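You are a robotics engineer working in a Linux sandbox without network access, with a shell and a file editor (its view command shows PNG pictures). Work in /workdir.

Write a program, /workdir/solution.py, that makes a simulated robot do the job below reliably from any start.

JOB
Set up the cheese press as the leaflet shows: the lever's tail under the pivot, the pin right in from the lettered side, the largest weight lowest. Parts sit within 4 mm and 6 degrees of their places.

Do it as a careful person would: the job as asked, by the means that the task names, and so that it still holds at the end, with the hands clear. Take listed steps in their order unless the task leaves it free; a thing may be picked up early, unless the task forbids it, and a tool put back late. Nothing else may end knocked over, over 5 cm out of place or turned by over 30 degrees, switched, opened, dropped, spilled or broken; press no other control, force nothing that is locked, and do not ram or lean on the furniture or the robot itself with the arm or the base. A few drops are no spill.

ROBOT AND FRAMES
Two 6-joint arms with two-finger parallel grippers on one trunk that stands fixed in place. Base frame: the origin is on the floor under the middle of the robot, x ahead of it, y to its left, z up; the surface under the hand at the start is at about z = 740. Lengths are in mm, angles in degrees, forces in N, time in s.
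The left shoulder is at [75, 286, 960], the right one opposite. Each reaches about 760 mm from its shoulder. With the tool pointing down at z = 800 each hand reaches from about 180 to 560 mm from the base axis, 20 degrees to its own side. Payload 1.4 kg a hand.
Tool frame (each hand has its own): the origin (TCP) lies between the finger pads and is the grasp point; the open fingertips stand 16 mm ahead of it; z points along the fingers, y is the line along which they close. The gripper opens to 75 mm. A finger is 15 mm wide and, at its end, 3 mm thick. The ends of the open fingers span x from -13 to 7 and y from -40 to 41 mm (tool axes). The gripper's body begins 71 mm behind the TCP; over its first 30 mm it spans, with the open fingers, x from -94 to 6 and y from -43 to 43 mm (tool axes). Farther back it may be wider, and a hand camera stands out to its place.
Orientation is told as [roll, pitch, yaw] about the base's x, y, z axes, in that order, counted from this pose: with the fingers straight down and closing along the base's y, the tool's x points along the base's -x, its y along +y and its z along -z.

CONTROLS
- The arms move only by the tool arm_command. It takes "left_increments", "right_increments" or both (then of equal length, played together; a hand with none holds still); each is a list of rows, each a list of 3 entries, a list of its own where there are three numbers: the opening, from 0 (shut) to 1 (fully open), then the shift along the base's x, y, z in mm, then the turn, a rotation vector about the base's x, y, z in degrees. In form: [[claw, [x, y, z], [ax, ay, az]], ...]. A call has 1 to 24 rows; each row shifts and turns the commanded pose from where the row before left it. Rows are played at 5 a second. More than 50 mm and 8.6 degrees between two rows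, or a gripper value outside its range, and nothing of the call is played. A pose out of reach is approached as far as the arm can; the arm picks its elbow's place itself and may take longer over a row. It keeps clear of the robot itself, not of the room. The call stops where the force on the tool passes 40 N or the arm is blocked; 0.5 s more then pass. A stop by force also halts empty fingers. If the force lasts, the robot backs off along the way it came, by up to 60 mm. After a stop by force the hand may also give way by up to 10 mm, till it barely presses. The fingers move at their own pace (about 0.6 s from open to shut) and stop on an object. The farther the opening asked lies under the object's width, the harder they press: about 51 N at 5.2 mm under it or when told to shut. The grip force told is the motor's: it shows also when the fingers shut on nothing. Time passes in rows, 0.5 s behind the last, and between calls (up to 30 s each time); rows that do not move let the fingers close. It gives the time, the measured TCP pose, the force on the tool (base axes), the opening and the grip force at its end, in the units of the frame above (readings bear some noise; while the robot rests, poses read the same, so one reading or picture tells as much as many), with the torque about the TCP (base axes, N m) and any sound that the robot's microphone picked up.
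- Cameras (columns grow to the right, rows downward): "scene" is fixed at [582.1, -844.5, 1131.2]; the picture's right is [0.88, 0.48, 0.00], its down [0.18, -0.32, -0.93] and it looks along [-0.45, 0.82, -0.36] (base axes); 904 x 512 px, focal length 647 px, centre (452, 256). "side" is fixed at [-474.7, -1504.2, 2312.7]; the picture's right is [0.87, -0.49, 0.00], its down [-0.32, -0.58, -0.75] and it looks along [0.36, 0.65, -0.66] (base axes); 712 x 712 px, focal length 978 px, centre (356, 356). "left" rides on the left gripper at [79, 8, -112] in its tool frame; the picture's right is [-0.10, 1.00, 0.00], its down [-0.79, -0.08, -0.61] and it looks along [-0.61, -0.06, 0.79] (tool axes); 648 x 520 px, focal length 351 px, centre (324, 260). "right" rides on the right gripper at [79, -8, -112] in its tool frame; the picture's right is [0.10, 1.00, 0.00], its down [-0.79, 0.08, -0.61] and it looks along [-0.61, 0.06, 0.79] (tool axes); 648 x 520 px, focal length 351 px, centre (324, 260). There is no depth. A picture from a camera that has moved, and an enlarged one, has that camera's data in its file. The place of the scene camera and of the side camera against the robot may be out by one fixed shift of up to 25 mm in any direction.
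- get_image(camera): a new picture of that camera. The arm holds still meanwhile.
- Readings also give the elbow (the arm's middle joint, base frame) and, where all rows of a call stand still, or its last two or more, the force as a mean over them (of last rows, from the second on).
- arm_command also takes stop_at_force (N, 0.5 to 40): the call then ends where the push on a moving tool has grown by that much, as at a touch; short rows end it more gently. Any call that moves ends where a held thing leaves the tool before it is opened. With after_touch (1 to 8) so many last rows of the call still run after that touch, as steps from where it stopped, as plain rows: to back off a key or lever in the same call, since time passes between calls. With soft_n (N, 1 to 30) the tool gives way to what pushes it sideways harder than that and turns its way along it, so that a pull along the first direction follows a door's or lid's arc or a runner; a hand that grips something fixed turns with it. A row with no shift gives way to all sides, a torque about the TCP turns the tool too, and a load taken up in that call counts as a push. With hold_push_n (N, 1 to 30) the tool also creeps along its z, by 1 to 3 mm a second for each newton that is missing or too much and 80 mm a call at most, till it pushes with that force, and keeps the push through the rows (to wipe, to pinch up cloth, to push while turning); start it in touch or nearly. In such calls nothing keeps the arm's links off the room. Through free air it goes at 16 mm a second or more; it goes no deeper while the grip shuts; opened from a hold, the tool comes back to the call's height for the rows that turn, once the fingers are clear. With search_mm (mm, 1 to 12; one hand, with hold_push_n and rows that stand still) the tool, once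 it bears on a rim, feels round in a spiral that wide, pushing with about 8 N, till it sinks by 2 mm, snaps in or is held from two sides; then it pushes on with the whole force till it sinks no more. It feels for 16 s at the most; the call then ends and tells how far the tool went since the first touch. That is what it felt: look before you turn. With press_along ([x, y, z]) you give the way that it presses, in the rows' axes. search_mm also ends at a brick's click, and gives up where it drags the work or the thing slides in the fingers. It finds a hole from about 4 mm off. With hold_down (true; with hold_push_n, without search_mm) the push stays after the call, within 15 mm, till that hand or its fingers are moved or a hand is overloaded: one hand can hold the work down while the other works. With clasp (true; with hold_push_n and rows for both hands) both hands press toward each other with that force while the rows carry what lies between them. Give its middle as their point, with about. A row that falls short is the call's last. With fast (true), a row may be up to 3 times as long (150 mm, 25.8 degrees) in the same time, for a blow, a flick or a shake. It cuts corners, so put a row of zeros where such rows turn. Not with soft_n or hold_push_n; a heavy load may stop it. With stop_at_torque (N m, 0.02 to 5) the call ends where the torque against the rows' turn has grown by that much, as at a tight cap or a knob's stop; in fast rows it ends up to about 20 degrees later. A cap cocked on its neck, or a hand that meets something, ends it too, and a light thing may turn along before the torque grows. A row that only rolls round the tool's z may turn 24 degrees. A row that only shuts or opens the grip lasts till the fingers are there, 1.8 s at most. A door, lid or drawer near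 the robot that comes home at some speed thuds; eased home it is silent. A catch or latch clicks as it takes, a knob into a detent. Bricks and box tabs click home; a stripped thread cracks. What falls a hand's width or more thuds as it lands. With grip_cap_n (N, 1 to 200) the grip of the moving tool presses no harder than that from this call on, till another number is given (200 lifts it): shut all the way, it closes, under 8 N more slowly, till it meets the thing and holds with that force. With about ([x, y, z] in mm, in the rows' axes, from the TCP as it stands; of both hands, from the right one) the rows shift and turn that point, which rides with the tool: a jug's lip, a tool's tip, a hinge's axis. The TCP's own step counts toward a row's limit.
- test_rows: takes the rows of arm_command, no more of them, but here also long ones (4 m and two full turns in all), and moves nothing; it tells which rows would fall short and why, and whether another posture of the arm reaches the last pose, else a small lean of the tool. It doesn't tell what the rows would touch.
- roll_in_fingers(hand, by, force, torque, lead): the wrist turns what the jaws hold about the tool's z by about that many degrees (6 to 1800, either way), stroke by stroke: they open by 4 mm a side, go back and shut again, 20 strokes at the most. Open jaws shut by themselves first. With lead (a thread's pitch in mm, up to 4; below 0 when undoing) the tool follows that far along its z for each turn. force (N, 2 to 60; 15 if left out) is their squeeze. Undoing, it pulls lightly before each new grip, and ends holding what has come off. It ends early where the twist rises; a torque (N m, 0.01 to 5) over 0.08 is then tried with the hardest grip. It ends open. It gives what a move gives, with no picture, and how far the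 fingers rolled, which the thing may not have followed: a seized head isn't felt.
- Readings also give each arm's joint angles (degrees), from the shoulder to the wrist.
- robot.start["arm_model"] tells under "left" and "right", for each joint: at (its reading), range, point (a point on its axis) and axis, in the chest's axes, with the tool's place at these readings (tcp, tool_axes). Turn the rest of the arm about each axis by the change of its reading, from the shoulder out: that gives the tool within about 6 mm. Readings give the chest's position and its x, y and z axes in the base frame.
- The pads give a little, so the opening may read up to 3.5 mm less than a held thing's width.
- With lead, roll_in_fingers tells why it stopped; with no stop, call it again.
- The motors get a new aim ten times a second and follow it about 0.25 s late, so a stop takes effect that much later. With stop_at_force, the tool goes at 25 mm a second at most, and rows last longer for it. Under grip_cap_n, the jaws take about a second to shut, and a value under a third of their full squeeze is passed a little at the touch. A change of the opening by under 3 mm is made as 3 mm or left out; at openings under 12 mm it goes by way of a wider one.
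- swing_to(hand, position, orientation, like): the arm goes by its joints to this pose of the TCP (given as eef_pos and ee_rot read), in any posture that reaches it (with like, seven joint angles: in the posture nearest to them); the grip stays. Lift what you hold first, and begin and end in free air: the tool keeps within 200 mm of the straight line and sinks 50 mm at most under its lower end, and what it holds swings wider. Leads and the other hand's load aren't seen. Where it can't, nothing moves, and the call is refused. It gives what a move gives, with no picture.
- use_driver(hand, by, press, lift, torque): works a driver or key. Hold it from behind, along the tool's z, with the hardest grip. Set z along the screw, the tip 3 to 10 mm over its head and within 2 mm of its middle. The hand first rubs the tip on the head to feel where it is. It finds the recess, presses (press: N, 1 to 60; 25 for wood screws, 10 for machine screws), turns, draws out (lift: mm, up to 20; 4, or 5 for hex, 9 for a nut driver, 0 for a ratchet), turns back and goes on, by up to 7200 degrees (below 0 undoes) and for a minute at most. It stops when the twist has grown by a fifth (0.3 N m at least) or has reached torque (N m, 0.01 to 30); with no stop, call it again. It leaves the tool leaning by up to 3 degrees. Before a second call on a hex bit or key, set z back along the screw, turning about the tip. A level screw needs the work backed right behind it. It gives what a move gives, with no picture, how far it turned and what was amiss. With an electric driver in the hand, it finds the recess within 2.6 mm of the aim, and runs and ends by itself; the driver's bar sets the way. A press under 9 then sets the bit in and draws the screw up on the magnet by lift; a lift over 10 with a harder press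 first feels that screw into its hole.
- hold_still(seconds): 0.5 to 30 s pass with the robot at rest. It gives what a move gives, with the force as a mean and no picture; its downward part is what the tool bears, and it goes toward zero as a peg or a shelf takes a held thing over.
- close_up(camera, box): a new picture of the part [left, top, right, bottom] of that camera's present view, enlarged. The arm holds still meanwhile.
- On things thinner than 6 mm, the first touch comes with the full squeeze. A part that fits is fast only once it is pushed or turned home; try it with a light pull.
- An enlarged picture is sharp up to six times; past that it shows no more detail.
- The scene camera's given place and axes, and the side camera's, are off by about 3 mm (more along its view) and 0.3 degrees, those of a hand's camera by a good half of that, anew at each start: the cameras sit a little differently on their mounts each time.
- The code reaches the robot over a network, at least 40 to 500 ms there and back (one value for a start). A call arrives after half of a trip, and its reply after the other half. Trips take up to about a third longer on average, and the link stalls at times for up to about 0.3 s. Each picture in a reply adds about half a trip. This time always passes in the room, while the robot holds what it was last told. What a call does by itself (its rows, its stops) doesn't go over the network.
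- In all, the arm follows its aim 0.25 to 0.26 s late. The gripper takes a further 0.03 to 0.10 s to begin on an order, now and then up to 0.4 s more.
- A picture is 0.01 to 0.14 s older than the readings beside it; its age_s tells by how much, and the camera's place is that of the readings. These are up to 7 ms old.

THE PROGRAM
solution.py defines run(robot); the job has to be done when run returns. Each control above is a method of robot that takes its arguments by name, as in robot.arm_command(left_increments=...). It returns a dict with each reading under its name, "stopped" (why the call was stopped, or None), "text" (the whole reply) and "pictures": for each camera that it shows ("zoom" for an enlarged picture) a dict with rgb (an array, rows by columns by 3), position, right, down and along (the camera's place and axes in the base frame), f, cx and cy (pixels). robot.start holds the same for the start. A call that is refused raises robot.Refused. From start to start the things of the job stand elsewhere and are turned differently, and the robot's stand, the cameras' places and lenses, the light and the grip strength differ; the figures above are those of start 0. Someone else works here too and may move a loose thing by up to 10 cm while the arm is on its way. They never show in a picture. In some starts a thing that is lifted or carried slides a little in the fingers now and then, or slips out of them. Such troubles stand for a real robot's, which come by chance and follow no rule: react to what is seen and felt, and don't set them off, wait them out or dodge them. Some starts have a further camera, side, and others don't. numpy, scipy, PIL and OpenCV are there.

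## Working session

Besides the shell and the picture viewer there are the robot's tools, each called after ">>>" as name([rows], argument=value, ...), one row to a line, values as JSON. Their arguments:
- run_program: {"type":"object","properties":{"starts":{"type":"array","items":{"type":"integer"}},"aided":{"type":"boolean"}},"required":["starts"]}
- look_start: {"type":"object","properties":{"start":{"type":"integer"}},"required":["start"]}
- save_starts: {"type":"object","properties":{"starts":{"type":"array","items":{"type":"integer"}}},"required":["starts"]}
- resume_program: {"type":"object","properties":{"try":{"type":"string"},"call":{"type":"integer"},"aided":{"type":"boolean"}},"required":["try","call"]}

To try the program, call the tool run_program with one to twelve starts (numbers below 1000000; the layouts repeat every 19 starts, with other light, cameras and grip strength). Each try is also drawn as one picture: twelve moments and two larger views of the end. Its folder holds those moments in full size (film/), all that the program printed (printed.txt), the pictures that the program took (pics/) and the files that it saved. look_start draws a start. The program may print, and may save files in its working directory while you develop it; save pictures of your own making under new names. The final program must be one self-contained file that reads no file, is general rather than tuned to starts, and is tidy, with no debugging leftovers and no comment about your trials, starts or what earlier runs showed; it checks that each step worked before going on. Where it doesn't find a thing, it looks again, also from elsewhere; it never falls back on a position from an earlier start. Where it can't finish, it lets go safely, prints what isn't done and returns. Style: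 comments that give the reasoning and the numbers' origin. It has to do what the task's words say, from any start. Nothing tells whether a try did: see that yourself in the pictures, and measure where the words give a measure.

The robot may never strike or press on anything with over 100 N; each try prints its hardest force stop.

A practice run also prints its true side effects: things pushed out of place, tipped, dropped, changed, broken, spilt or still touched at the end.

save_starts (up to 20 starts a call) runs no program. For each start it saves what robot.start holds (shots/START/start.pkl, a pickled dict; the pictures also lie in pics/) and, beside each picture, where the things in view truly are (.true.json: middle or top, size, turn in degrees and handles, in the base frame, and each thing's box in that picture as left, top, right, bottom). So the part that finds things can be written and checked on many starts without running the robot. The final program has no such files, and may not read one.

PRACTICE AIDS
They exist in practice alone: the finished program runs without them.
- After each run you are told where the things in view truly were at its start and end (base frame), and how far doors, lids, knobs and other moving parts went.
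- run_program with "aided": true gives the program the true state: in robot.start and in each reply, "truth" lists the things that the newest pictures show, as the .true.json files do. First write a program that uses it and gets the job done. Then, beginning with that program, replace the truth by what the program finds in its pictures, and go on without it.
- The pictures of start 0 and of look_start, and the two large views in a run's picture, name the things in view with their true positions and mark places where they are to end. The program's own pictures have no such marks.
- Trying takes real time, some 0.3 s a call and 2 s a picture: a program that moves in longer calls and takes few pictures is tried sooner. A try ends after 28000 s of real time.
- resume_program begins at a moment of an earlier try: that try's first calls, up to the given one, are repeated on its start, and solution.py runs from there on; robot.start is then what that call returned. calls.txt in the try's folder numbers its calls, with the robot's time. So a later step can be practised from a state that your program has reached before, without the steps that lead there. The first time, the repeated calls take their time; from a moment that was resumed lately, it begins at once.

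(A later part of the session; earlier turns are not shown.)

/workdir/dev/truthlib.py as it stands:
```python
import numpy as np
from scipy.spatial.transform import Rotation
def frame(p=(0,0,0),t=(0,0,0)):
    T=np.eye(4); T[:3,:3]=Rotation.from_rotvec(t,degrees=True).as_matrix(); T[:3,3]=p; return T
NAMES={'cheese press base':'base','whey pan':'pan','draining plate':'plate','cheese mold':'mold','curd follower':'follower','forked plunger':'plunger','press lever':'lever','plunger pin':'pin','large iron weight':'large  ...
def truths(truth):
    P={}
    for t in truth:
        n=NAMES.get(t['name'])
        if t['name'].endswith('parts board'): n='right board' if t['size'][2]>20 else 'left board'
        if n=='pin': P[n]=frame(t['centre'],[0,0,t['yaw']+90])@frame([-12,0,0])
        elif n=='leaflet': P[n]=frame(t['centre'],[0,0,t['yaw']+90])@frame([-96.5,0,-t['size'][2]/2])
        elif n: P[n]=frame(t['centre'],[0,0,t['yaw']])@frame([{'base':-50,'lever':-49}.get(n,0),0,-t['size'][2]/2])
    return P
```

```bash
cd /workdir; ls; wc -l src/*.py solution.py; ls runs | tail -20
```

```text
build.py
dev
m.png
pics
runs
shots
show_truth.py
solution.py
src
src_bak5
src_bak6
src_bak7
start0
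   266 src/a_geometry.py
   174 src/b_models.py
    75 src/c_chain.py
   204 src/d_view.py
   193 src/e_belief.py
   153 src/f_world.py
   214 src/g_press.py
   181 src/h_planner.py
    89 src/i_arm.py
   499 src/j_job.py
  2171 solution.py
  4219 total
015_start7
015_start9
016_start4
016_start7
016_start9
017_start4
017_start5
017_start7
017_start9
018_start9
019_start9
020_start9
021_start0
021_start10
021_start11
021_start2
021_start3
021_start5
021_start6
021_start8
```

```bash
cd /workdir; cat src/a_geometry.py src/b_models.py src/c_chain.py
```

```text
"""Set up the lever cheese press in the order of its leaflet.

Every thing has a solid model.  One Kalman filter holds the poses of the things and the errors of
both arms, and corrects them from the edges in each picture.  Grips and ways are searched with the
arm's kinematics and the same models.  Lengths are in mm, angles in degrees; a pose is a 4 x 4 matrix.
"""
import copy
from collections import namedtuple
from contextlib import suppress
from functools import cached_property, lru_cache, partial

import cv2
import numpy as np
from scipy.linalg import block_diag
from scipy.spatial import ConvexHull
from scipy.spatial.transform import Rotation

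X, Y, Z = np.eye(3)
ORIGIN = np.zeros(3)
HANDS = {'left': 1, 'right': -1}    # with the sign of their side's y
TABLE = 740.0                       # height of the table top, from the task
DOWN = np.diag([-1.0, 1.0, -1.0])   # tool axes at roll = pitch = yaw = 0, from the task


class Failure(Exception):
    """A step did not work."""


# ---------------------------------------------------------------------------------------- geometry

def rot(vector):
    return Rotation.from_rotvec(vector, degrees=True).as_matrix()


def rotvec(pose):
    return Rotation.from_matrix(pose[..., :3, :3]).as_rotvec(degrees=True)


def frame(place=(0, 0, 0), turn=(0, 0, 0)):
    """Pose from a place and a rotation vector (or a matrix that is nearly a rotation)."""
    pose, turn = np.eye(4), np.asarray(turn, float)
    pose[:3, :3] = Rotation.from_matrix(turn).as_matrix() if turn.ndim == 2 else rot(turn)
    pose[:3, 3] = place
    return pose


def hinge(point, axis, angles):
    """Poses that turn about a line by each of the angles."""
    k = np.cross(np.eye(3), axis)
    a = np.radians(np.asarray(angles, float))[..., None, None]
    poses = np.zeros(a.shape[:-2] + (4, 4))
    poses[..., :3, :3] = np.eye(3) + np.sin(a) * k + (1 - np.cos(a)) * (k @ k)
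    poses[..., :3, 3] = point - poses[..., :3, :3] @ point
    poses[..., 3, 3] = 1
    return poses


def spin(angles):
    return hinge(np.zeros(3), Z, angles)


def inv(pose):
    return np.linalg.inv(pose)


def apply(pose, points):
    points = np.asarray(points, float)
    offset = pose[..., :3, 3] if points.ndim == 1 else pose[..., None, :3, 3]
    return points @ np.swapaxes(pose[..., :3, :3], -1, -2) + offset


def norm(vectors):
    return np.linalg.norm(vectors, axis=-1)


def unit(vectors):
    vectors = np.asarray(vectors, float)
    return vectors / np.maximum(norm(vectors), 1e-12)[..., None]


def wrap(angles):
    return (angles + 180) % 360 - 180


def angle_about(axis, u, v):
    """Turn about the axis that brings u towards v."""
    sine = np.cross(u, v) @ axis
    return np.degrees(np.arctan2(sine, (u * v).sum(-1) - (u @ axis) * (v @ axis)))


def yaw_of(pose):
    return np.degrees(np.arctan2(pose[1, 0], pose[0, 0]))


def tilt_of(pose):
    return np.degrees(np.arccos(np.clip(pose[2, 2], -1, 1)))


def least_turn(u, v):
    """The smallest rotation that brings direction u onto direction v."""
    axis = unit(np.cross(u, v))
    return rot(axis * angle_about(axis, np.asarray(u, float), np.asarray(v, float)))


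def nudged(pose, change):
    """The pose shifted and turned about its own origin, both in its parent's axes."""
    return frame(pose[:3, 3] + change[:3], rot(change[3:]) @ pose[:3, :3])


def difference(a, b):
    """The change that nudges pose a into pose b."""
    return np.r_[b[:3, 3] - a[:3, 3], rotvec(b @ inv(a))]


def between(a, b, share):
    return nudged(a, share * difference(a, b))


def raised(pose, height):
    return frame(Z * height) @ pose


def twist_map(point, axes):
    """Maps a small shift and turn about a point, in these axes, to a twist about the origin."""
    turn = np.radians(axes)
    return np.block([[axes, np.cross(point, turn.T).T], [np.zeros((3, 3)), turn]])


def spaced(low, high, step):
    return np.linspace(low, high, int(np.ceil(abs(high - low) / step)) + 1)


def circle(radius, z, step):
    a = spaced(0, 2 * np.pi, step / max(radius, step))[:-1]
    return np.c_[radius * np.cos(a), radius * np.sin(a), np.full(len(a), z)]


UPRIGHT, ALONG_X, ALONG_Y = frame(), frame(turn=90 * Y), frame(turn=-90 * X)


class Shape:
    """Solid pieces (they hide and collide), points on their skin, and the edges that show.

    An edge has a weight: 1 for a rim or an outline, less for a crease or a foot in its own shadow.
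    """
    FINE = 0.4      # edge points lie this far apart: about a pixel of a hand camera at the fingers
    COARSE = 5.0    # skin points lie this far apart

    def __init__(self):
        self.hulls, self.tubes, self.sides = [], [], []
        self.skin = np.zeros((0, 3))
        self.edges = np.zeros((0, 7))   # point, tangent, weight

    @cached_property
    def middle(self):
        return (self.skin.min(0) + self.skin.max(0)) / 2

    @cached_property
    def radius(self):
        return norm(self.skin - self.middle).max()

    @cached_property
    def paint(self):
        """Points that have the thing's colour."""
        return self.skin

    def hull(self, corners):
        self.hulls.append(np.unique(ConvexHull(corners).equations.round(4), axis=0))
        self.skin = np.vstack([self.skin, corners])
        return self

    def box(self, low, high, step=COARSE):
        self.hulls.append(np.c_[np.vstack([-np.eye(3), np.eye(3)]), np.r_[low, np.negative(high)]])
        grid = np.stack(np.meshgrid(*(spaced(a, b, step) for a, b in zip(low, high))), -1).reshape(-1, 3)
        self.skin = np.vstack([self.skin, grid[((grid == low) | (grid == high)).any(1)]])
        return self

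    def tube(self, inner, outer, z0, z1, at=UPRIGHT):
        self.tubes.append((inv(at), inner, outer, z0, z1))
        rings = [circle(r, z, self.COARSE) for r in spaced(inner, outer, 2 * self.COARSE) for z in (z0, z1)]
        rings += [circle(outer, z, self.COARSE) for z in spaced(z0, z1, 2 * self.COARSE)[1:-1]]
        self.skin = np.vstack([self.skin, apply(at, np.vstack(rings))])
        return self

    def path(self, corners, weight=1.0, closed=False):
        corners = np.array(corners, float)
        for a, b in list(zip(corners, np.roll(corners, -1, 0)))[:None if closed else -1]:
            self.edges = np.vstack([self.edges, self.line(a, b, weight)])
        return self

    def ring(self, radius, z, weight=1.0, at=UPRIGHT):
        points = circle(radius, z, self.FINE)
        tangents = unit(np.cross(Z, points)) @ at[:3, :3].T
        self.edges = np.vstack([self.edges, np.c_[apply(at, points), tangents, np.full(len(points), weight)]])
        return self

    def side(self, r0, z0, r1, z1, at=UPRIGHT):
        """The outline of a cylinder or cone, which depends on the eye."""
        self.sides.append((at, r0, z0, r1, z1))
        return self

    def drum(self, inner, outer, z0, z1, foot=0.3, at=UPRIGHT):
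        self.tube(inner, outer, z0, z1, at).side(outer, z0, outer, z1, at).ring(outer, z1, 1.0, at)
        return self.ring(outer, z0, foot, at) if foot else self

    def line(self, a, b, weight):
        share = spaced(0, 1, self.FINE / norm(b - a))[1:-1, None]
        return np.c_[a + share * (b - a), np.tile(np.r_[unit(b - a), weight], (len(share), 1))]

    def edges_from(self, eye):
        edges = [self.edges]
        for at, r0, z0, r1, z1 in self.sides:
            x, y, z = apply(inv(at), eye)
            cosine = (r0 + (r1 - r0) * (z - z0) / (z1 - z0)) / max(np.hypot(x, y), 1e-6)
            if abs(cosine) < 1:
                for a in np.arctan2(y, x) + np.arccos(cosine) * np.array([1, -1]):
                    out = np.array([np.cos(a), np.sin(a), 0])
                    edges.append(self.line(apply(at, r0 * out + z0 * Z), apply(at, r1 * out + z1 * Z), 1.0))
        return np.vstack(edges)

    def hides(self, points, eye, grow=-0.3):
        """Which lines of sight pass through the solid; shrunk a little, it leaves its own edges free."""
        rays, hidden = eye - points, np.zeros(len(points), bool)
        for planes in self.hulls:
            slope = rays @ planes[:, :3].T + 1e-9
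            cut = (grow - points @ planes[:, :3].T - planes[:, 3]) / slope
            enter, leave = np.where(slope < 0, cut, 0).max(1), np.where(slope > 0, cut, 1).min(1)
            hidden |= enter.clip(0) < leave.clip(None, 1)
        for into, inner, outer, z0, z1 in self.tubes:
            p, v = apply(into, points), rays @ into[:3, :3].T + 1e-9
            cuts = (np.array([[z0 - grow], [z1 + grow]]) - p[:, 2]) / v[:, 2]
            enter, leave = cuts.min(0).clip(0), cuts.max(0).clip(None, 1)
            p, v = p[:, :2], v[:, :2]
            nearest = np.clip(-(p * v).sum(1) / (v * v).sum(1), enter, np.maximum(enter, leave))
            radii = norm(p + np.array([nearest, enter, leave])[..., None] * v)
            hidden |= (enter < leave) & (radii[0] < outer + grow) & (radii.max(0) > inner - grow * (inner > 0))
        return hidden

    def distance(self, points):
        """Distance of points from the solid, negative inside (exact for boxes and tubes)."""
        gaps = [points @ planes[:, :3].T + planes[:, 3] for planes in self.hulls]
        for into, inner, outer, z0, z1 in self.tubes:
            p = apply(into, points)
            r = np.hypot(p[:, 0], p[:, 1])
            radial = np.maximum(inner - r, r - outer) if inner else r - outer
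            gaps.append(np.c_[radial, np.maximum(z0 - p[:, 2], p[:, 2] - z1)])
        return np.min([norm(g.clip(0)) + g.max(1).clip(None, 0) for g in gaps], 0)


class Balls:
    """A solid made of balls (x, y, z, radius), for the parts of the robot."""

    def __init__(self, balls):
        self.centres, self.radii = balls[:, :3], balls[:, 3]
        self.middle = self.centres.mean(0)
        self.radius = (norm(self.centres - self.middle) + self.radii).max()

    def hides(self, points, eye, grow):
        rays, offsets = (points - eye)[:, None], self.centres - eye
        share = ((rays * offsets).sum(-1) / (rays * rays).sum(-1)).clip(0, 1)
        return (norm(share[..., None] * rays - offsets) < self.radii + grow).any(1)

    def distance(self, points):
        return (norm(points[:, None] - self.centres) - self.radii).min(1)


# ------------------------------------------------------------------------------------------ models
# All sizes of the kit and of the hand were measured in enlarged pictures.  A thing's origin is the
# middle of its foot, unless its function says otherwise.

def rectangle(x0, x1, y, z):
    return [[x0, -y, z], [x1, -y, z], [x1, y, z], [x0, y, z]]


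def base_shape():
    """Origin on the table under the mold's axis; x runs along the lever, the lettered side is -y."""
    s = Shape().box([-109.7, -75, 0], [210.8, 75, 21], 12)
    s.path(rectangle(-109.7, 210.8, 75, 20.8), closed=True).path(rectangle(-109.7, 210.6, 74.8, 0), 0.3, True)
    # The post: its slot is 18 wide, begins at z = 127 and has a back wall at x = -98.
    s.box([-110, -24.5, 22], [-70, 24.5, 127], 10).box([-110, -9, 127], [-98, 9, 185], 10)
    s.box([-110, -24.5, 127], [-70, -9, 185], 10).box([-110, 9, 127], [-70, 24.5, 185], 10)
    half = [(-110, 24.5), (-70, 24.5), (-70, 9), (-98, 9)]
    s.path([[x, y, 185] for x, y in half] + [[x, -y, 185] for x, y in half[::-1]], closed=True)
    s.path([[-70, -9, 127], [-70, 9, 127]])
    pivot = frame([-83, 0, 168.5]) @ ALONG_Y
    s.tube(0, 5, -26.5, 26.5, pivot).side(5, -9, 5, 9, pivot)
    for sign in (1, -1):
        s.ring(5, sign * 26.3, 1.0, pivot)
        for x, y in half[:3]:
            s.path([[x, sign * y, 22], [x, sign * y, 185]], 1.0 if y > 9 else 0.5)
        for x in (-47.4, 47.4):
            peg = frame([x, sign * 47.4, 0])
            s.tube(0, 4, 22, 31, peg).side(4, 22, 4, 30.5, peg).ring(4, 22, 0.5, peg).ring(3.7, 30.4, 0.5, peg)
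    return s


def pan_shape():
    s = Shape().drum(59, 62.1, 3.7, 18.7).tube(0, 59.5, 0, 4.5)
    return s.ring(59.1, 18.4).ring(58.9, 4.5, 0.3)


def plate_shape():
    s = Shape().drum(0, 57.4, 1.5, 5.8).drum(48, 50.9, 5.9, 21)
    return s.ring(48.2, 20.6, 0.6).ring(47.8, 5.9, 0.3)


def mold_shape():
    """The curd fills it up to z = 45."""
    s = Shape().drum(42.8, 46.5, 1, 68.6, 0.6).tube(0, 44, 0, 45)
    return s.ring(42.7, 67.4, 0.5)


def follower_shape():
    return Shape().drum(0, 42, 0.6, 12.1).drum(11.3, 20, 12.3, 36.2).ring(11.2, 34.8).ring(12.8, 36.2, 0.3)


def plunger_shape():
    """The lever passes along x; the holes lie along y at z = 62."""
    s = Shape().drum(0, 11, 0, 38).box([-13.7, -17, 38], [13.7, 17, 50])
    s.box([-13.7, -17, 50], [13.7, -8.7, 76]).box([-13.7, 8.7, 50], [13.7, 17, 76])
    half = [(17, 38), (17, 76), (8.7, 76), (8.7, 50)]
    fork = half + [(-y, z) for y, z in half[::-1]]
    for x in (-13.7, 13.7):
        s.path([[x, y, z] for y, z in fork], closed=True)
    for y, z in fork:
        s.path([[-13.7, y, z], [13.7, y, z]])
    for y in (-17, -8.7, 8.7, 17):
        s.ring(4.0, y, 1.5, frame([0, 0, 62]) @ ALONG_Y)
    return s


def lever_shape():
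    """Origin under its hole, x from the tail to the spike.  Its long edges weigh less: they fit either way round."""
    profile = [(195, 0), (195, 24), (-93.3, 24), (-97, 20), (-97, 0)]
    s = Shape().box([-93.3, -8, 0], [195, 8, 24]).hull([[x, y, z] for x, z in profile[2:] + [(-92, 0)] for y in (-8, 8)])
    for x, z in profile[:4]:
        s.path([[x, -8, z], [x, 8, z]], 1.0 if x > 0 else 0.6)
    for y in (-8, 8):
        for (x0, z0), (x1, z1), weight in zip(profile, profile[1:] + profile[:1], (1.0, 0.4, 0.6, 0.8, 0.25)):
            s.path([[x0, y, z0], [x1, y, z1]], weight)
        s.ring(4.3, y, 1.5, frame([0, 0, 12]) @ ALONG_Y)
    spike = frame([SPIKE, 0, 0])
    s.drum(0, 15, 24, 26, 0, spike).tube(0, 4, 26, 72, spike).side(4, 26, 4, 72, spike)
    return s.ring(2.2, 74, 0.6, spike)


def pin_shape():
    """Origin on its axis under the head, x towards the tip.  The head's flats face z, and its ends are bevelled."""
    a = np.radians(np.arange(0, 360, 60))
    rings = [np.c_[np.full(6, x), r * np.cos(a), r * np.sin(a)]
             for x, r in ((-18, 9.6), (0, 9.6), (-17.2, 10.4), (-0.8, 10.4))]
    s = Shape().hull(np.vstack(rings)).path(rings[0], closed=True).path(rings[1], closed=True)
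    for p, q in zip(*rings[2:]):
        s.path([p, q])
    s.skin = np.vstack([s.skin] + [rings[2] * [0, 0.99, 0.99] + x * X for x in (-15, -12, -9, -6, -3)])
    s.paint = s.skin[24:]   # the shank is of steel
    s.tube(0, 3.4, 0, 37, ALONG_X).tube(0, 1.4, 37, 42, ALONG_X).ring(1.4, 42, 1.5, ALONG_X)
    return s.side(3.4, 0, 3.4, 37, ALONG_X).side(3.4, 37, 1.4, 42, ALONG_X)


def weight_shape(radius):
    return Shape().drum(4.5, radius, 0, 14).ring(4.5, 12.5).ring(5.7, 14, 0.5)


def board_shape():
    s = Shape().box([-110, -150, 0], [110, 150, 10], 20)
    return s.path(rectangle(-110, 110, 150, 9.7), closed=True).path(rectangle(-110, 110, 150, 0.3), 0.3, True)


def holder_shape():
    """The ring on the right parts board that the plunger may stand in."""
    return Shape().drum(12, 20, 0, 14).ring(12, 14)


def leaflet_shape():
    """Origin under the middle of the sheet's lower edge; the sheet leans back along x."""
    sheet = np.array([[0, -210, 4], [0, 210, 4], [151, 210, 264], [151, -210, 264]], float)
    s = Shape().hull(np.vstack([sheet, [[193, y, 0] for y in (-210, 0, 210)]])).path(sheet, closed=True)
    s.skin = np.array([[151 * h, y, 5 + 260 * h] for h in spaced(0.03, 0.97, 0.08) for y in spaced(-203, 203, 30)])
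    return s


@lru_cache(maxsize=8)
def hand_shape(opening):
    """What the hand hides and shows, in the tool frame; a finger is a thin triangle with its back towards -x."""
    s = Shape().box([-100, -45, -100], [10, 45, -64], 40).tube(0, 32, -190, -100, frame([-45, 0, 0]))
    back = [(5.3, 0, 15.8), (-5.6, 0, 15.8), (-19, 0, 0.3), (-29.2, 0, -16), (-42, 0, -35.7)]
    side = [(5.3, 3.2, 13.8), (6.8, 5.6, -7.7), (7.4, 7, -15.7), (9.8, 17.8, -47.7)]
    waist = [back[3], side[2], (7.4, 0, -16), (-29.2, 3, -16)]
    root = [(10, 0, -64), (10, 22.5, -62), (-60, 0, -64), (-60, 22, -64)]
    for sign in (1, -1):
        tip, middle, end, back_edge, side_edge = ((np.array(corners) + Y * opening / 2) * [1, sign, 1]
                                                  for corners in (back[:3] + side[:2], waist, root, back, side))
        s.hull(np.vstack([tip, middle])).hull(np.vstack([middle, end])).path(back_edge).path(side_edge)
    return s


def hand_balls(opening, side):
    """The hand with its camera as balls (x, y, z, radius) in the tool frame."""
    balls = []
    for z in (14.2, 11, 7, 2, -3, -9, -16, -24, -33, -43, -55):
        half = np.interp(-z, [-14, 8, 16, 55], [1.6, 2.8, 3.5, 11])
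        back = np.interp(-z, [-15.8, -0.3, 16, 29, 40, 45], [-6, -19.5, -32, -50, -72, -96])
        front = np.interp(-z, [-14, 55], [5.3, 10])
        for x in spaced(back + half, front - half, max(5, 2 * half)):
            balls += [(x, sign * (opening / 2 + half), z, half) for sign in (1, -1)]
    balls += [(x, y, -80, 18) for x in (-90, -63, -37, -10) for y in (-33, 0, 33)]
    balls += [(-45, 0, z, 33) for z in (-115, -145, -175)] + [(-90, 0, -110, 20)]
    balls += [(x, 4 * side, -125, 8) for x in (0, 15, 30, 45, 60, 72)] + [(89, 9 * side, -123, 18)]
    return np.array(balls, float)


SPIKE = 170.0   # the spike's place along the lever
WEIGHTS = {'large weight': 29.0, 'medium weight': 24.0, 'small weight': 19.0}
SHAPES = {'base': base_shape(), 'pan': pan_shape(), 'plate': plate_shape(), 'mold': mold_shape(),
          'follower': follower_shape(), 'plunger': plunger_shape(), 'lever': lever_shape(), 'pin': pin_shape(),
          **{name: weight_shape(radius) for name, radius in WEIGHTS.items()},
          'left board': board_shape(), 'right board': board_shape(), 'holder': holder_shape(),
          'leaflet': leaflet_shape()}
ROUND = ('pan', 'plate', 'mold', 'follower', 'holder', *WEIGHTS)
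FLOORS = {'left board': (-110, 110, 150, 10), 'right board': (-110, 110, 150, 10), 'base': (-110, 210, 75, 22)}
# The blocks on the parts boards that the lever and the pin lie on or between, in the axes of those two.
RESTS = {'lever': Shape().box([-60, -17, 0], [-40, 17, 8]).box([100, -17, 0], [120, 17, 8]),
         'pin': Shape().box([21, -12, -9], [29, 12, -3.5])}
# The beam with the mast and the feet of both arms on it, in the chest's axes.  The beam is drawn 22 mm
# too large, because the robot's own guard keeps the hands that far from it.
TRUNK = Shape().box([-162, -472, -182], [162, 472, -73], 200).tube(0, 35, -95, 520)
TRUNK.tube(0, 55, -95, 40, frame([60, 300, 0])).tube(0, 55, -95, 40, frame([60, -300, 0]))

# Colours as ranges of CIE L, a, b, wide enough for shade and for a camera's cast.  The table
# (a about -9) falls into none of them.
WOOD, GREY = ((25, 100), (-6, 14), (7, 45)), ((30, 100), (-4.5, 5), (-14, 13))
IRON, BROWN = ((8, 80), (-4.5, 5), (-16, 7)), ((12, 88), (5, 45), (3, 55))
BLUE, BRASS = ((8, 80), (-12, 25), (-70, -14)), ((20, 100), (-18, 18), (28, 95))
ANY = ((0, 100), (-128, 128), (-128, 128))
COLOURS = {'base': WOOD, 'pan': GREY, 'plate': BLUE, 'mold': GREY, 'follower': BROWN, 'plunger': WOOD,
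           'lever': BROWN, 'pin': BRASS, **{name: IRON for name in WEIGHTS}, 'left board': WOOD,
           'right board': WOOD, 'holder': BROWN, 'leaflet': GREY, 'left': ANY, 'right': ANY}


# -------------------------------------------------------------------------------------- kinematics

class Chain:
    """One arm: a turning base, three parallel joints, and a wrist that swings and rolls."""
    USED = [0, 1, 3, 4, 5, 6]   # the third entry of the readings is no joint

    def __init__(self, model, chest):
        self.points = apply(chest, model['point'])[self.USED]
        self.axes = unit(np.array(model['axis'])[self.USED] @ chest[:3, :3].T)
        self.zero = np.array(model['at'])[self.USED]
        self.low, self.high = np.array(model['range'])[self.USED].T
        self.home = chest @ frame(model['tcp'], np.transpose(model['tool_axes']))
        # The last two axes meet in the wrist point.
        self.wrist = self.points[5] + self.axes[5] * ((self.points[4] - self.points[5]) @ self.axes[5])

    def links(self, joints):
        """How each link has moved from the model's posture: (..., 6, 4, 4)."""
        turns = np.asarray(joints) - self.zero
        poses = [np.eye(4)]
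        for j in range(6):
            poses.append(poses[-1] @ hinge(self.points[j], self.axes[j], turns[..., j]))
        return np.stack(poses[1:], -3)

    def tool(self, joints):
        return self.links(joints)[..., 5, :, :] @ self.home

    def lines(self, joints):
        """A point on each joint's axis, and its direction."""
        links = self.links(joints)
        points, axes = (np.einsum('...jab,jb->...ja', links[..., :3, :3], v) for v in (self.points, self.axes))
        return points + links[..., :3, 3], axes

    def solve(self, poses):
        """Joint angles (elbow up) for tool poses, and how many mm of reach are to spare."""
        p, a = self.points, self.axes
        change = poses @ inv(self.home)
        wrist = apply(change, self.wrist)
        ahead = np.cross(a[1], Z)
        aside = np.clip((self.wrist - p[0]) @ a[1] / norm((wrist - p[0])[..., :2]), -1, 1)
        base = angle_about(a[0], ahead, wrist - p[0]) - np.degrees(np.arcsin(aside)) * a[0][2]
        change = hinge(p[0], a[0], -base) @ change
        last = change[..., :3, :3] @ a[5]
        swing = np.degrees(np.arcsin(np.clip(last @ a[1], -1, 1)) - np.arcsin(a[5] @ a[1]))
        swing = swing * np.sign(np.cross(a[4], a[5]) @ a[1])
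        swung = hinge(p[4], a[4], swing)
        pitch = angle_about(a[1], swung[..., :3, :3] @ a[5], last)
        pitched = hinge(p[3], a[1], pitch)
        rest = inv(pitched @ swung) @ change
        roll = angle_about(a[5], a[4], rest[..., :3, :3] @ a[4])
        span = apply(change, self.wrist) - apply(pitched, self.wrist) + p[3] - p[1]
        upper, fore = p[2] - p[1], p[3] - p[2]
        cosine = (norm(span) ** 2 - upper @ upper - fore @ fore) / (2 * norm(upper) * norm(fore))
        elbow = np.degrees(np.arccos(np.clip(cosine, -1, 1))) - angle_about(a[1], upper, fore)
        shoulder = angle_about(a[1], apply(hinge(p[2], a[1], elbow), p[3]) - p[1], span)
        joints = self.zero + np.stack([base, shoulder, elbow, pitch - shoulder - elbow, swing, roll], -1)
        middle = (self.low + self.high) / 2
        return wrap(joints - middle) + middle, norm(upper) + norm(fore) - norm(span)

    def freedom(self, joints):
        """Degrees to the nearest joint limit."""
        return np.minimum(joints - self.low, self.high - joints).min(-1)

    def balls(self, joints):
        """Upper arm, forearm and wrist motors as balls (..., n, 4); sizes as seen in the pictures."""
        links = self.links(joints)
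        p = [apply(links[..., j, :, :], self.points[j]) for j in range(6)]
        wrist = apply(links[..., 4, :, :], self.wrist)
        centres = [p[1] + (p[2] - p[1]) * t for t in (0.4, 0.6, 0.8, 1)]
        centres += [p[2] + (p[3] - p[2]) * t for t in (0.2, 0.4, 0.6, 0.8, 1)]
        centres += [(p[3] + p[4]) / 2, p[4] + (p[4] - wrist) * 0.5, wrist]
        centres = np.stack(centres, -2)
        radii = np.array([35, 35, 40, 55, 45, 32, 32, 35, 45, 40, 42, 35.0])
        return np.concatenate([centres, np.broadcast_to(radii[:, None], centres.shape[:-1] + (1,))], -1)
```

```bash
cd /workdir; cat src/d_view.py src/e_belief.py
```

```text
# ---------------------------------------------------------------------------------------- pictures

def thinned(rows, count):
    """At most so many rows, evenly chosen."""
    return rows[np.linspace(0, len(rows) - 1, min(count, len(rows))).astype(int)]


def hidden(points, eye, solids):
    """Which points the solids (shape, pose, margin) hide from the eye."""
    result = np.zeros(len(points), bool)
    for shape, pose, margin in solids:
        middle, rays = apply(pose, shape.middle) - eye, unit(points - eye)
        near = ~result & (norm(np.cross(rays, middle)) < shape.radius + margin)
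        if near.any():
            into = inv(pose)
            result[near] = shape.hides(apply(into, points[near]), apply(into, eye), margin)
    return result


class View:
    """A picture, with the posture that the arms had when it was taken.  Points are in camera axes."""
    FAINT = 1.5     # a slope of so many Lab units a pixel counts as half an edge; grain stays under 1

    def __init__(self, camera, picture, posture):
        self.camera, self.posture = camera + ' camera', posture
        self.focal, self.centre = picture['f'], np.array([picture['cx'], picture['cy']]) - 0.5
        self.lab = cv2.cvtColor(picture['rgb'].astype(np.float32) / 255, cv2.COLOR_RGB2Lab)
        self.size = np.array(self.lab.shape[1::-1])
        self.cache = {}

    def project(self, points):
        return points[..., :2] * (self.focal / np.maximum(points[..., 2:], 1)) + self.centre

    def shows(self, points):
        pixels = self.project(points)
        return (points[..., 2] > 30) & ((pixels > 3) & (pixels < self.size - 4)).all(-1)

    @staticmethod
    def read(image, pixels, border=cv2.BORDER_CONSTANT):
        """The image's values at rows of pixels."""
        pixels = pixels.astype(np.float32)
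        return np.concatenate([cv2.remap(image, pixels[i:i + 30000], None, cv2.INTER_LINEAR, borderMode=border)
                               for i in range(0, len(pixels), 30000)])

    def smooth(self, blur):
        """The picture blurred, with hue counting for more than shade."""
        return cv2.GaussianBlur(self.lab * np.float32([1, 1.5, 1.5]), (0, 0), blur)

    def field(self, blur):
        """Edge direction as cosine and sine of its double angle, of length 1 at a clear edge."""
        level = round(2 * np.log2(max(blur, 1)))
        if level not in self.cache:
            blur = 2 ** (level / 2)
            image = self.smooth(0.6 * blur)
            u, v = cv2.Sobel(image, -1, 1, 0) / 8, cv2.Sobel(image, -1, 0, 1) / 8
            power = (u * u + v * v).sum(2, keepdims=True) + self.FAINT ** 2 * min(1, 2.5 / blur) ** 2
            field = np.dstack([(u * u - v * v).sum(2), (2 * u * v).sum(2)]) / power
            self.cache[level] = cv2.GaussianBlur(field, (0, 0), 0.5 * blur)
        return self.cache[level]

    def colour(self, name):
        """1 where the picture has the thing's colour."""
        if COLOURS[name] not in self.cache:
            low, high = np.transpose(COLOURS[name])
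            lab = cv2.GaussianBlur(self.lab, (0, 0), 1)
            self.cache[COLOURS[name]] = ((lab >= low) & (lab <= high)).all(2).astype(np.float32)
        return self.cache[COLOURS[name]]

    def edge_near(self, pixels, normals, reach):
        """Offset along each normal of the nearest clear edge, and its clearness from 0 to 1."""
        blur = max(0.7, round(reach / 4, 1))
        if ('smooth', blur) not in self.cache:
            self.cache['smooth', blur] = self.smooth(blur)
        steps = np.linspace(-reach, reach, 21)
        along, across = normals[:, None, ::-1] * [blur, -blur], normals[:, None] * blur
        line = pixels[:, None] + steps[:, None] * normals[:, None]
        rise = sum(sign * self.read(self.cache['smooth', blur], line + sign * across + k * along, cv2.BORDER_REPLICATE)
                   for sign in (1, -1) for k in (-2, 0, 2))
        rise = norm(rise) / 3
        before, at, after = rise[:, :-2], rise[:, 1:-1], rise[:, 2:]
        clear = ((at >= before) & (at > after)) * at ** 2 / (at ** 2 + (4 * self.FAINT) ** 2)
        best = np.arange(len(at)), (clear * np.exp(-2 * (steps[1:-1] / reach) ** 2)).argmax(1)
        vertex = 0.5 * (before - after)[best] / np.minimum((before - 2 * at + after)[best], -1e-6)
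        return steps[1:-1][best[1]] + reach / 10 * vertex.clip(-1, 1), clear[best]


class Outline:
    """The edges and the skin of a shape that a picture shows, at a pose in camera axes."""

    def __init__(self, view, shape, pose, solids=(), count=400):
        edges = shape.edges_from(inv(pose)[:3, 3])
        points, tangents = apply(pose, edges[:, :3]), edges[:, 3:6] @ pose[:3, :3].T
        strides = view.project(points + shape.FINE * tangents) - view.project(points)
        length = np.cumsum(norm(strides) * view.shows(points))
        self.spacing = max(3.0, length[-1] / count)
        keep = np.flatnonzero(np.diff(length // self.spacing, prepend=0))
        eye, itself = np.zeros(3), (shape, pose, -0.3)
        keep = keep[~hidden(points[keep], eye, [itself, *solids])]
        self.points, self.weights = points[keep], edges[keep, 6]
        self.across = self.weights * (abs(edges[keep, 3]) < 0.7)    # of the edges that do not run along x
        self.normals = unit(strides[keep, ::-1] * [-1, 1])
        self.doubled = np.c_[self.normals[:, 0] ** 2 - self.normals[:, 1] ** 2, 2 * self.normals.prod(1)]
        self.length = self.spacing * self.weights.sum()     # in pixels
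        skin = apply(pose, thinned(shape.paint, count // 2))
        skin = skin[~hidden(skin, eye, [itself])]
        self.skin = skin[view.shows(skin) & ~hidden(skin, eye, solids)]
        self.share = len(self.skin) / max(len(skin), 1)     # so much of the shape is in plain view
        self.view, self.origin = view, pose[:3, 3]

    def slopes(self, points):
        """How the pixels of points move with a shift and a turn of the shape: (n, 2, 6)."""
        x, y, z = points.T
        pinhole = np.moveaxis([[1 / z, 0 * z, -x / z ** 2], [0 * z, 1 / z, -y / z ** 2]], 2, 0) * self.view.focal
        return np.dstack([pinhole, np.radians(np.cross((points - self.origin)[:, None], pinhole))])

    def normal_slopes(self):
        return np.einsum('ni,nij->nj', self.normals, self.slopes(self.points))

    def edge_score(self, pixels, blur, mask=None):
        """From -1 to 1: how well the edges, put at each row of pixels, lie along those of the picture."""
        field, weights = self.view.read(self.view.field(blur), pixels), self.weights / self.weights.sum()
        if mask is None:
            return field.reshape(len(pixels), -1) @ (self.doubled * weights[:, None]).ravel()
        seen = self.view.read(mask, pixels)
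        return (np.einsum('pnk,nk->pn', field, self.doubled) * seen) @ weights / np.sqrt(np.maximum(seen @ weights, 0.2))


class Fit:
    """A thing's pose in camera axes, fitted to a picture from a guess with a covariance."""
    LEAST = 40      # pixels of edge that a fit needs

    def __init__(self, view, name, guess, cov, solids):
        self.view, self.name, self.solids = view, name, solids
        self.pose, self.quality = guess, 0.0
        self.shape = solids_shape(name, view)
        if self.search(cov) and self.refine(guess, np.linalg.inv(cov)):
            self.judge()

    def trace(self, count):
        self.outline = Outline(self.view, self.shape, self.pose, self.solids, count)
        self.length, self.share = self.outline.length, self.outline.share
        return self.length > self.LEAST

    def search(self, cov):
        """Try poses at random, then ever closer round the best ones in an ever sharper picture."""
        if not self.trace(300):
            return False
        view, outline, random = self.view, self.outline, np.random.default_rng(0)
        root = np.linalg.cholesky(cov)
        _, spreads, axes = np.linalg.svd(outline.normal_slopes() @ root, full_matrices=False)
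        spreads, root = spreads / np.sqrt(len(outline.points)), root @ axes.T
        skin = thinned(outline.skin, 30)
        points = np.vstack([outline.points, skin])
        pixels, slopes = view.project(points), (outline.slopes(points) @ root).reshape(-1, len(spreads))
        blur, n = np.clip(spreads[0] / 2.5, 1.4, 8), len(outline.points)
        tries = 1.4 * random.normal(size=(int(np.clip(150 * np.prod(1 + spreads / blur), 400, 5000)), len(spreads)))
        for blur in np.maximum(blur / 1.6 ** np.arange(2 + int(np.log(blur / 1.4) / np.log(1.6))), 1.4):
            moved = pixels + (tries @ slopes.T).reshape(len(tries), -1, 2)
            score = outline.edge_score(moved[:, :n], blur) - 0.004 * (tries ** 2).sum(1)
            if len(skin):
                score += 0.2 * view.read(view.colour(self.name), moved[:, n:]).mean(1)
            best = tries[np.argsort(-score)[:25]]
            jitter = random.normal(size=(24, *best.shape)) * np.minimum(0.6, 0.5 * blur / (spreads + 1e-9))
            tries = np.vstack([best, *(best + jitter)])
        self.pose = nudged(self.pose, root @ best[0])
        return True

    def refine(self, guess, stiffness):
        """Pull the outline onto the nearest edges; keep the equations for the filter."""
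        for reach in (4, 3, 2.5, 2.5):
            if not self.trace(500):
                return False
            outline = self.outline
            # Edges are found to half a pixel, and the models are true to 0.25 mm.
            noise = np.hypot(0.5, 0.25 * self.view.focal / np.median(outline.points[:, 2]))
            reach *= max(1, noise / 0.8)
            offsets, clear = self.view.edge_near(self.view.project(outline.points), outline.normals, reach)
            weights = outline.weights * clear / (1 + (2.5 * offsets / reach) ** 2) ** 2
            # Neighbours along an edge err alike, so all points together count as 40 at the most.
            weights = np.sqrt(weights / (1 + weights.sum() / 40))[:, None] / noise
            rows = np.linalg.qr(weights * np.c_[outline.normal_slopes(), offsets], mode='r')
            self.slopes, self.offsets, self.at = rows[:6, :6], rows[:6, 6], self.pose
            pull = self.slopes.T @ self.offsets - stiffness @ difference(guess, self.pose)
            self.pose = nudged(self.pose, np.linalg.solve(self.slopes.T @ self.slopes + stiffness, pull))
        self.met = clear * np.exp(-(offsets / (2 * noise)) ** 2)
        return True

    def judge(self):
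        view, outline = self.view, self.outline
        self.edges = np.average(self.met, weights=outline.weights)
        self.aligned = outline.edge_score(view.project(outline.points)[None], 1.4)[0]
        self.colour = view.read(view.colour(self.name), view.project(outline.skin)[None]).mean() if len(outline.skin) > 4 else 0.5
        self.quality = (self.edges + self.aligned) / 2 * min(1, 0.6 + self.colour)

    def telling(self):
        """The lever's bar fits anywhere along itself and either way round; only its spike and its ends tell."""
        across = self.outline.across
        return self.name != 'lever' or across.sum() * self.outline.spacing > 100 and self.met @ across > 0.45 * across.sum()


def solids_shape(name, view):
    return hand_shape(view.posture[name][1]) if name in HANDS else SHAPES[name]


# ------------------------------------------------------------------------------------------ belief

def tool_pose(reading, hand):
    turn = Rotation.from_euler('xyz', reading[hand + '_ee_rot'], degrees=True).as_matrix()
    return frame(reading[hand + '_eef_pos'], turn @ DOWN)


def camera_pose(picture):
    return frame(picture['position'], np.transpose([picture['right'], picture['down'], picture['along']]))


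def spread(shift, turn):
    """Covariance of a pose from the standard deviations (one or three) of its shift and its turn."""
    return np.diag(np.r_[np.ones(3) * shift, np.ones(3) * turn] ** 2)


class Belief:
    """A Kalman filter over a tree of poses: things, tools and cameras, each given against its parent.

    A tool hangs on its arm's root by the joint readings, which are off by an offset and by a sag that
    grows with the load's lever.  What these two do not explain is the tool's own small pose.
    """
    WOBBLE = spread(1.0, 0.25)  # what was left when such a model was fitted to pictures of the kit
    GATE = 45.0                 # chi-square of up to six values; past it a measurement is no mere noise

    def __init__(self, start):
        self.chest = frame(start['chest position'], np.transpose(start['chest axes']))
        self.chains = {hand: Chain(start['arm_model'][hand], self.chest) for hand in HANDS}
        self.posture = self.posture_of(start)
        self.mean, self.parent, self.slot, self.cov = {}, {}, {}, np.zeros((0, 0))
        # Spreads follow the task's figures for the cameras and the readings.
        self.set('scene camera', camera_pose(start['pictures']['scene']), spread(15, 0.3))
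        for hand, side in HANDS.items():
            self.set(hand + ' root', frame(), spread(6, 0.3))
            self.set(hand + ' offsets', np.zeros(6), spread(1.2, 3))
            self.set(hand + ' sag', np.zeros(6), spread(0.5, 0.5))
            self.set(hand, frame(), self.WOBBLE)
            mount = inv(tool_pose(start, hand)) @ camera_pose(start['pictures'][hand])
            self.set(hand + ' camera', mount, spread(1.8, 0.2), hand)
            # The tool's place is read about right in the middle of the work, whatever the offsets are.
            middle = frame([400, 300 * side, 880], DOWN)
            twists = self.jacobian(hand, self.chains[hand].solve(middle)[0])
            moves = twists[:3] + np.cross(twists[3:].T, middle[:3, 3]).T
            root = self.slot[hand + ' root'][:3]
            moves[:, root] = 0
            self.transform(root, np.eye(len(self.cov))[root] - moves)

    def posture_of(self, reading):
        """Joint angles and opening of each arm; the pose is read more finely than the joints are."""
        return {hand: (self.chains[hand].solve(tool_pose(reading, hand))[0], reading[hand + '_opening'])
                for hand in HANDS}

    def assume(self, posture):
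        """Take up a new posture.

        A tool's own small pose is forgotten over some 15 degrees of joint travel, and a part of it
        (the 0.3 mm of noise in the readings) with any move.
        """
        for hand in HANDS:
            travel = np.abs(posture[hand][0] - self.posture[hand][0]).max()
            kept = 0.95 * np.exp(-travel / 15) if travel > 0.005 else 1.0
            self.mean[hand] = between(frame(), self.mean[hand], kept)
            self.transform(self.slot[hand], kept * np.eye(len(self.cov))[self.slot[hand]])
            self.loosen(hand, (1 - kept ** 2) * self.WOBBLE)
        self.posture = posture

    def set(self, node, mean, cov, parent=None):
        """Enter a node anew, unrelated to the others."""
        if node not in self.slot:
            self.slot[node] = len(self.cov) + np.arange(6)
            self.cov = block_diag(self.cov, cov)
        self.cov[self.slot[node]] = self.cov[:, self.slot[node]] = 0
        self.mean[node], self.parent[node] = mean, parent
        self.loosen(node, cov)

    def loosen(self, node, cov, about=None):
        """Add doubt to a node's pose; its turn is about the node's origin, or about this point of its parent."""
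        if about is not None:
            lever = twist_map(about - self.mean[node][:3, 3], np.eye(3))
            lever[3:, 3:] = np.eye(3)
            cov = lever @ cov @ lever.T
        self.cov[np.ix_(self.slot[node], self.slot[node])] += cov

    def transform(self, slots, rows):
        """Make these errors linear functions of all errors."""
        self.cov[slots] = rows @ self.cov
        self.cov[:, slots] = self.cov @ rows.T

    def copy(self):
        twin = copy.copy(self)
        twin.mean, twin.parent, twin.slot, twin.cov = dict(self.mean), dict(self.parent), dict(self.slot), self.cov.copy()
        return twin

    def things(self):
        return [name for name in self.mean if name in SHAPES]

    def levers(self, hand, joints):
        """The lever of a load at the tool about each joint, in units of 400 mm."""
        points, axes = self.chains[hand].lines(joints)
        return (np.cross(self.chains[hand].tool(joints)[..., None, :3, 3] - points, -Z) * axes).sum(-1) / 400

    def bent(self, hand, joints):
        """The true joint angles for these readings."""
        return joints + self.mean[hand + ' offsets'] + self.mean[hand + ' sag'] * self.levers(hand, joints)

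    def flange(self, hand, joints=None):
        joints = self.posture[hand][0] if joints is None else joints
        return self.mean[hand + ' root'] @ self.chains[hand].tool(self.bent(hand, joints))

    def joints_for(self, hand, poses):
        """The joint readings at which the tool truly has these poses, and the reach to spare."""
        true, spare = self.chains[hand].solve(inv(self.mean[hand + ' root']) @ poses @ inv(self.mean[hand]))
        joints = true - self.mean[hand + ' offsets']
        return joints + true - self.bent(hand, joints), spare

    def parent_pose(self, node):
        return self.flange(node) if node in HANDS else self.pose(self.parent[node])

    def pose(self, node):
        return frame() if node is None else self.parent_pose(node) @ self.mean[node]

    def jacobian(self, node, joints=None):
        """Maps the errors of all nodes to this node's twist about the origin."""
        if node is None:
            return np.zeros((6, len(self.cov)))
        if node in HANDS:
            joints = self.posture[node][0] if joints is None else joints
            parent, root = self.flange(node, joints), self.mean[node + ' root']
            points, axes = self.chains[node].lines(self.bent(node, joints))
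            points, axes = apply(root, points), np.radians(axes @ root[:3, :3].T)
            twists = self.jacobian(node + ' root')
            twists[:, self.slot[node + ' offsets']] = np.c_[np.cross(points, axes), axes].T
            twists[:, self.slot[node + ' sag']] = twists[:, self.slot[node + ' offsets']] * self.levers(node, joints)
        else:
            parent, twists = self.parent_pose(node), self.jacobian(self.parent[node])
        twists[:, self.slot[node]] = twist_map(apply(parent, self.mean[node][:3, 3]), parent[:3, :3])
        return twists

    def relative(self, node, other):
        """A node's pose in another's axes, and the map from all errors to its shift and turn there."""
        pose, base = self.pose(node), self.pose(other)
        twists = self.jacobian(node) - self.jacobian(other)
        return inv(base) @ pose, np.linalg.solve(twist_map(pose[:3, 3], base[:3, :3]), twists)

    def attach(self, node, parent):
        """From now on the node moves with this parent."""
        self.mean[node], rows = self.relative(node, parent)
        self.parent[node] = parent
        self.transform(self.slot[node], rows)

    def relabel(self, node, likeness):
        """Turn a node's axes by one of its symmetries; what rests on it stays where it is."""
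        children = [child for child in self.parent if self.parent[child] == node]
        for child in children:
            self.attach(child, None)
        self.mean[node] = self.mean[node] @ likeness
        for child in children:
            self.attach(child, node)

    def update(self, node, other, at, slopes, offsets, noise):
        """Take in: slopes @ (the node's pose in the other's axes, less `at`) = offsets.  False if unlikely."""
        before = self.mean
        for rounds in range(3):
            pose, rows = self.relative(node, other)
            rows = slopes @ rows
            miss = offsets - slopes @ difference(at, pose) + (rows @ step if rounds else 0)
            weight = np.linalg.inv(rows @ self.cov @ rows.T + noise)
            gain = self.cov @ rows.T @ weight
            step = gain @ miss
            self.mean = {key: (nudged if mean.ndim == 2 else np.add)(mean, step[self.slot[key]])
                         for key, mean in before.items()}
        self.surprise = miss @ weight @ miss
        if self.surprise > self.GATE:
            self.mean = before
            return False
        self.cov = self.cov - gain @ rows @ self.cov
        self.cov = (self.cov + self.cov.T) / 2
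        return True

    def observe(self, fit):
        """Take in a fit.  Its edges share errors of light and model, which more edges do not lessen."""
        distance = norm(fit.at[:3, 3])
        sight = unit(fit.at[:3, 3])
        floor = spread(0.1 + 0.2 * distance / fit.view.focal, np.degrees(0.25 / fit.shape.radius))
        floor[:3, :3] += np.outer(sight, sight) * (0.2 * distance / fit.shape.radius) ** 2
        noise = np.eye(6) + fit.slopes @ floor @ fit.slopes.T
        return self.update(fit.name, fit.view.camera, fit.at, fit.slopes, fit.offsets, noise)

    def constrain(self, node, other, pose, shift, turn):
        """Take in that the node has this pose in the other's axes, within these standard deviations."""
        return self.update(node, other, pose, np.eye(6), np.zeros(6), spread(shift, turn))
```

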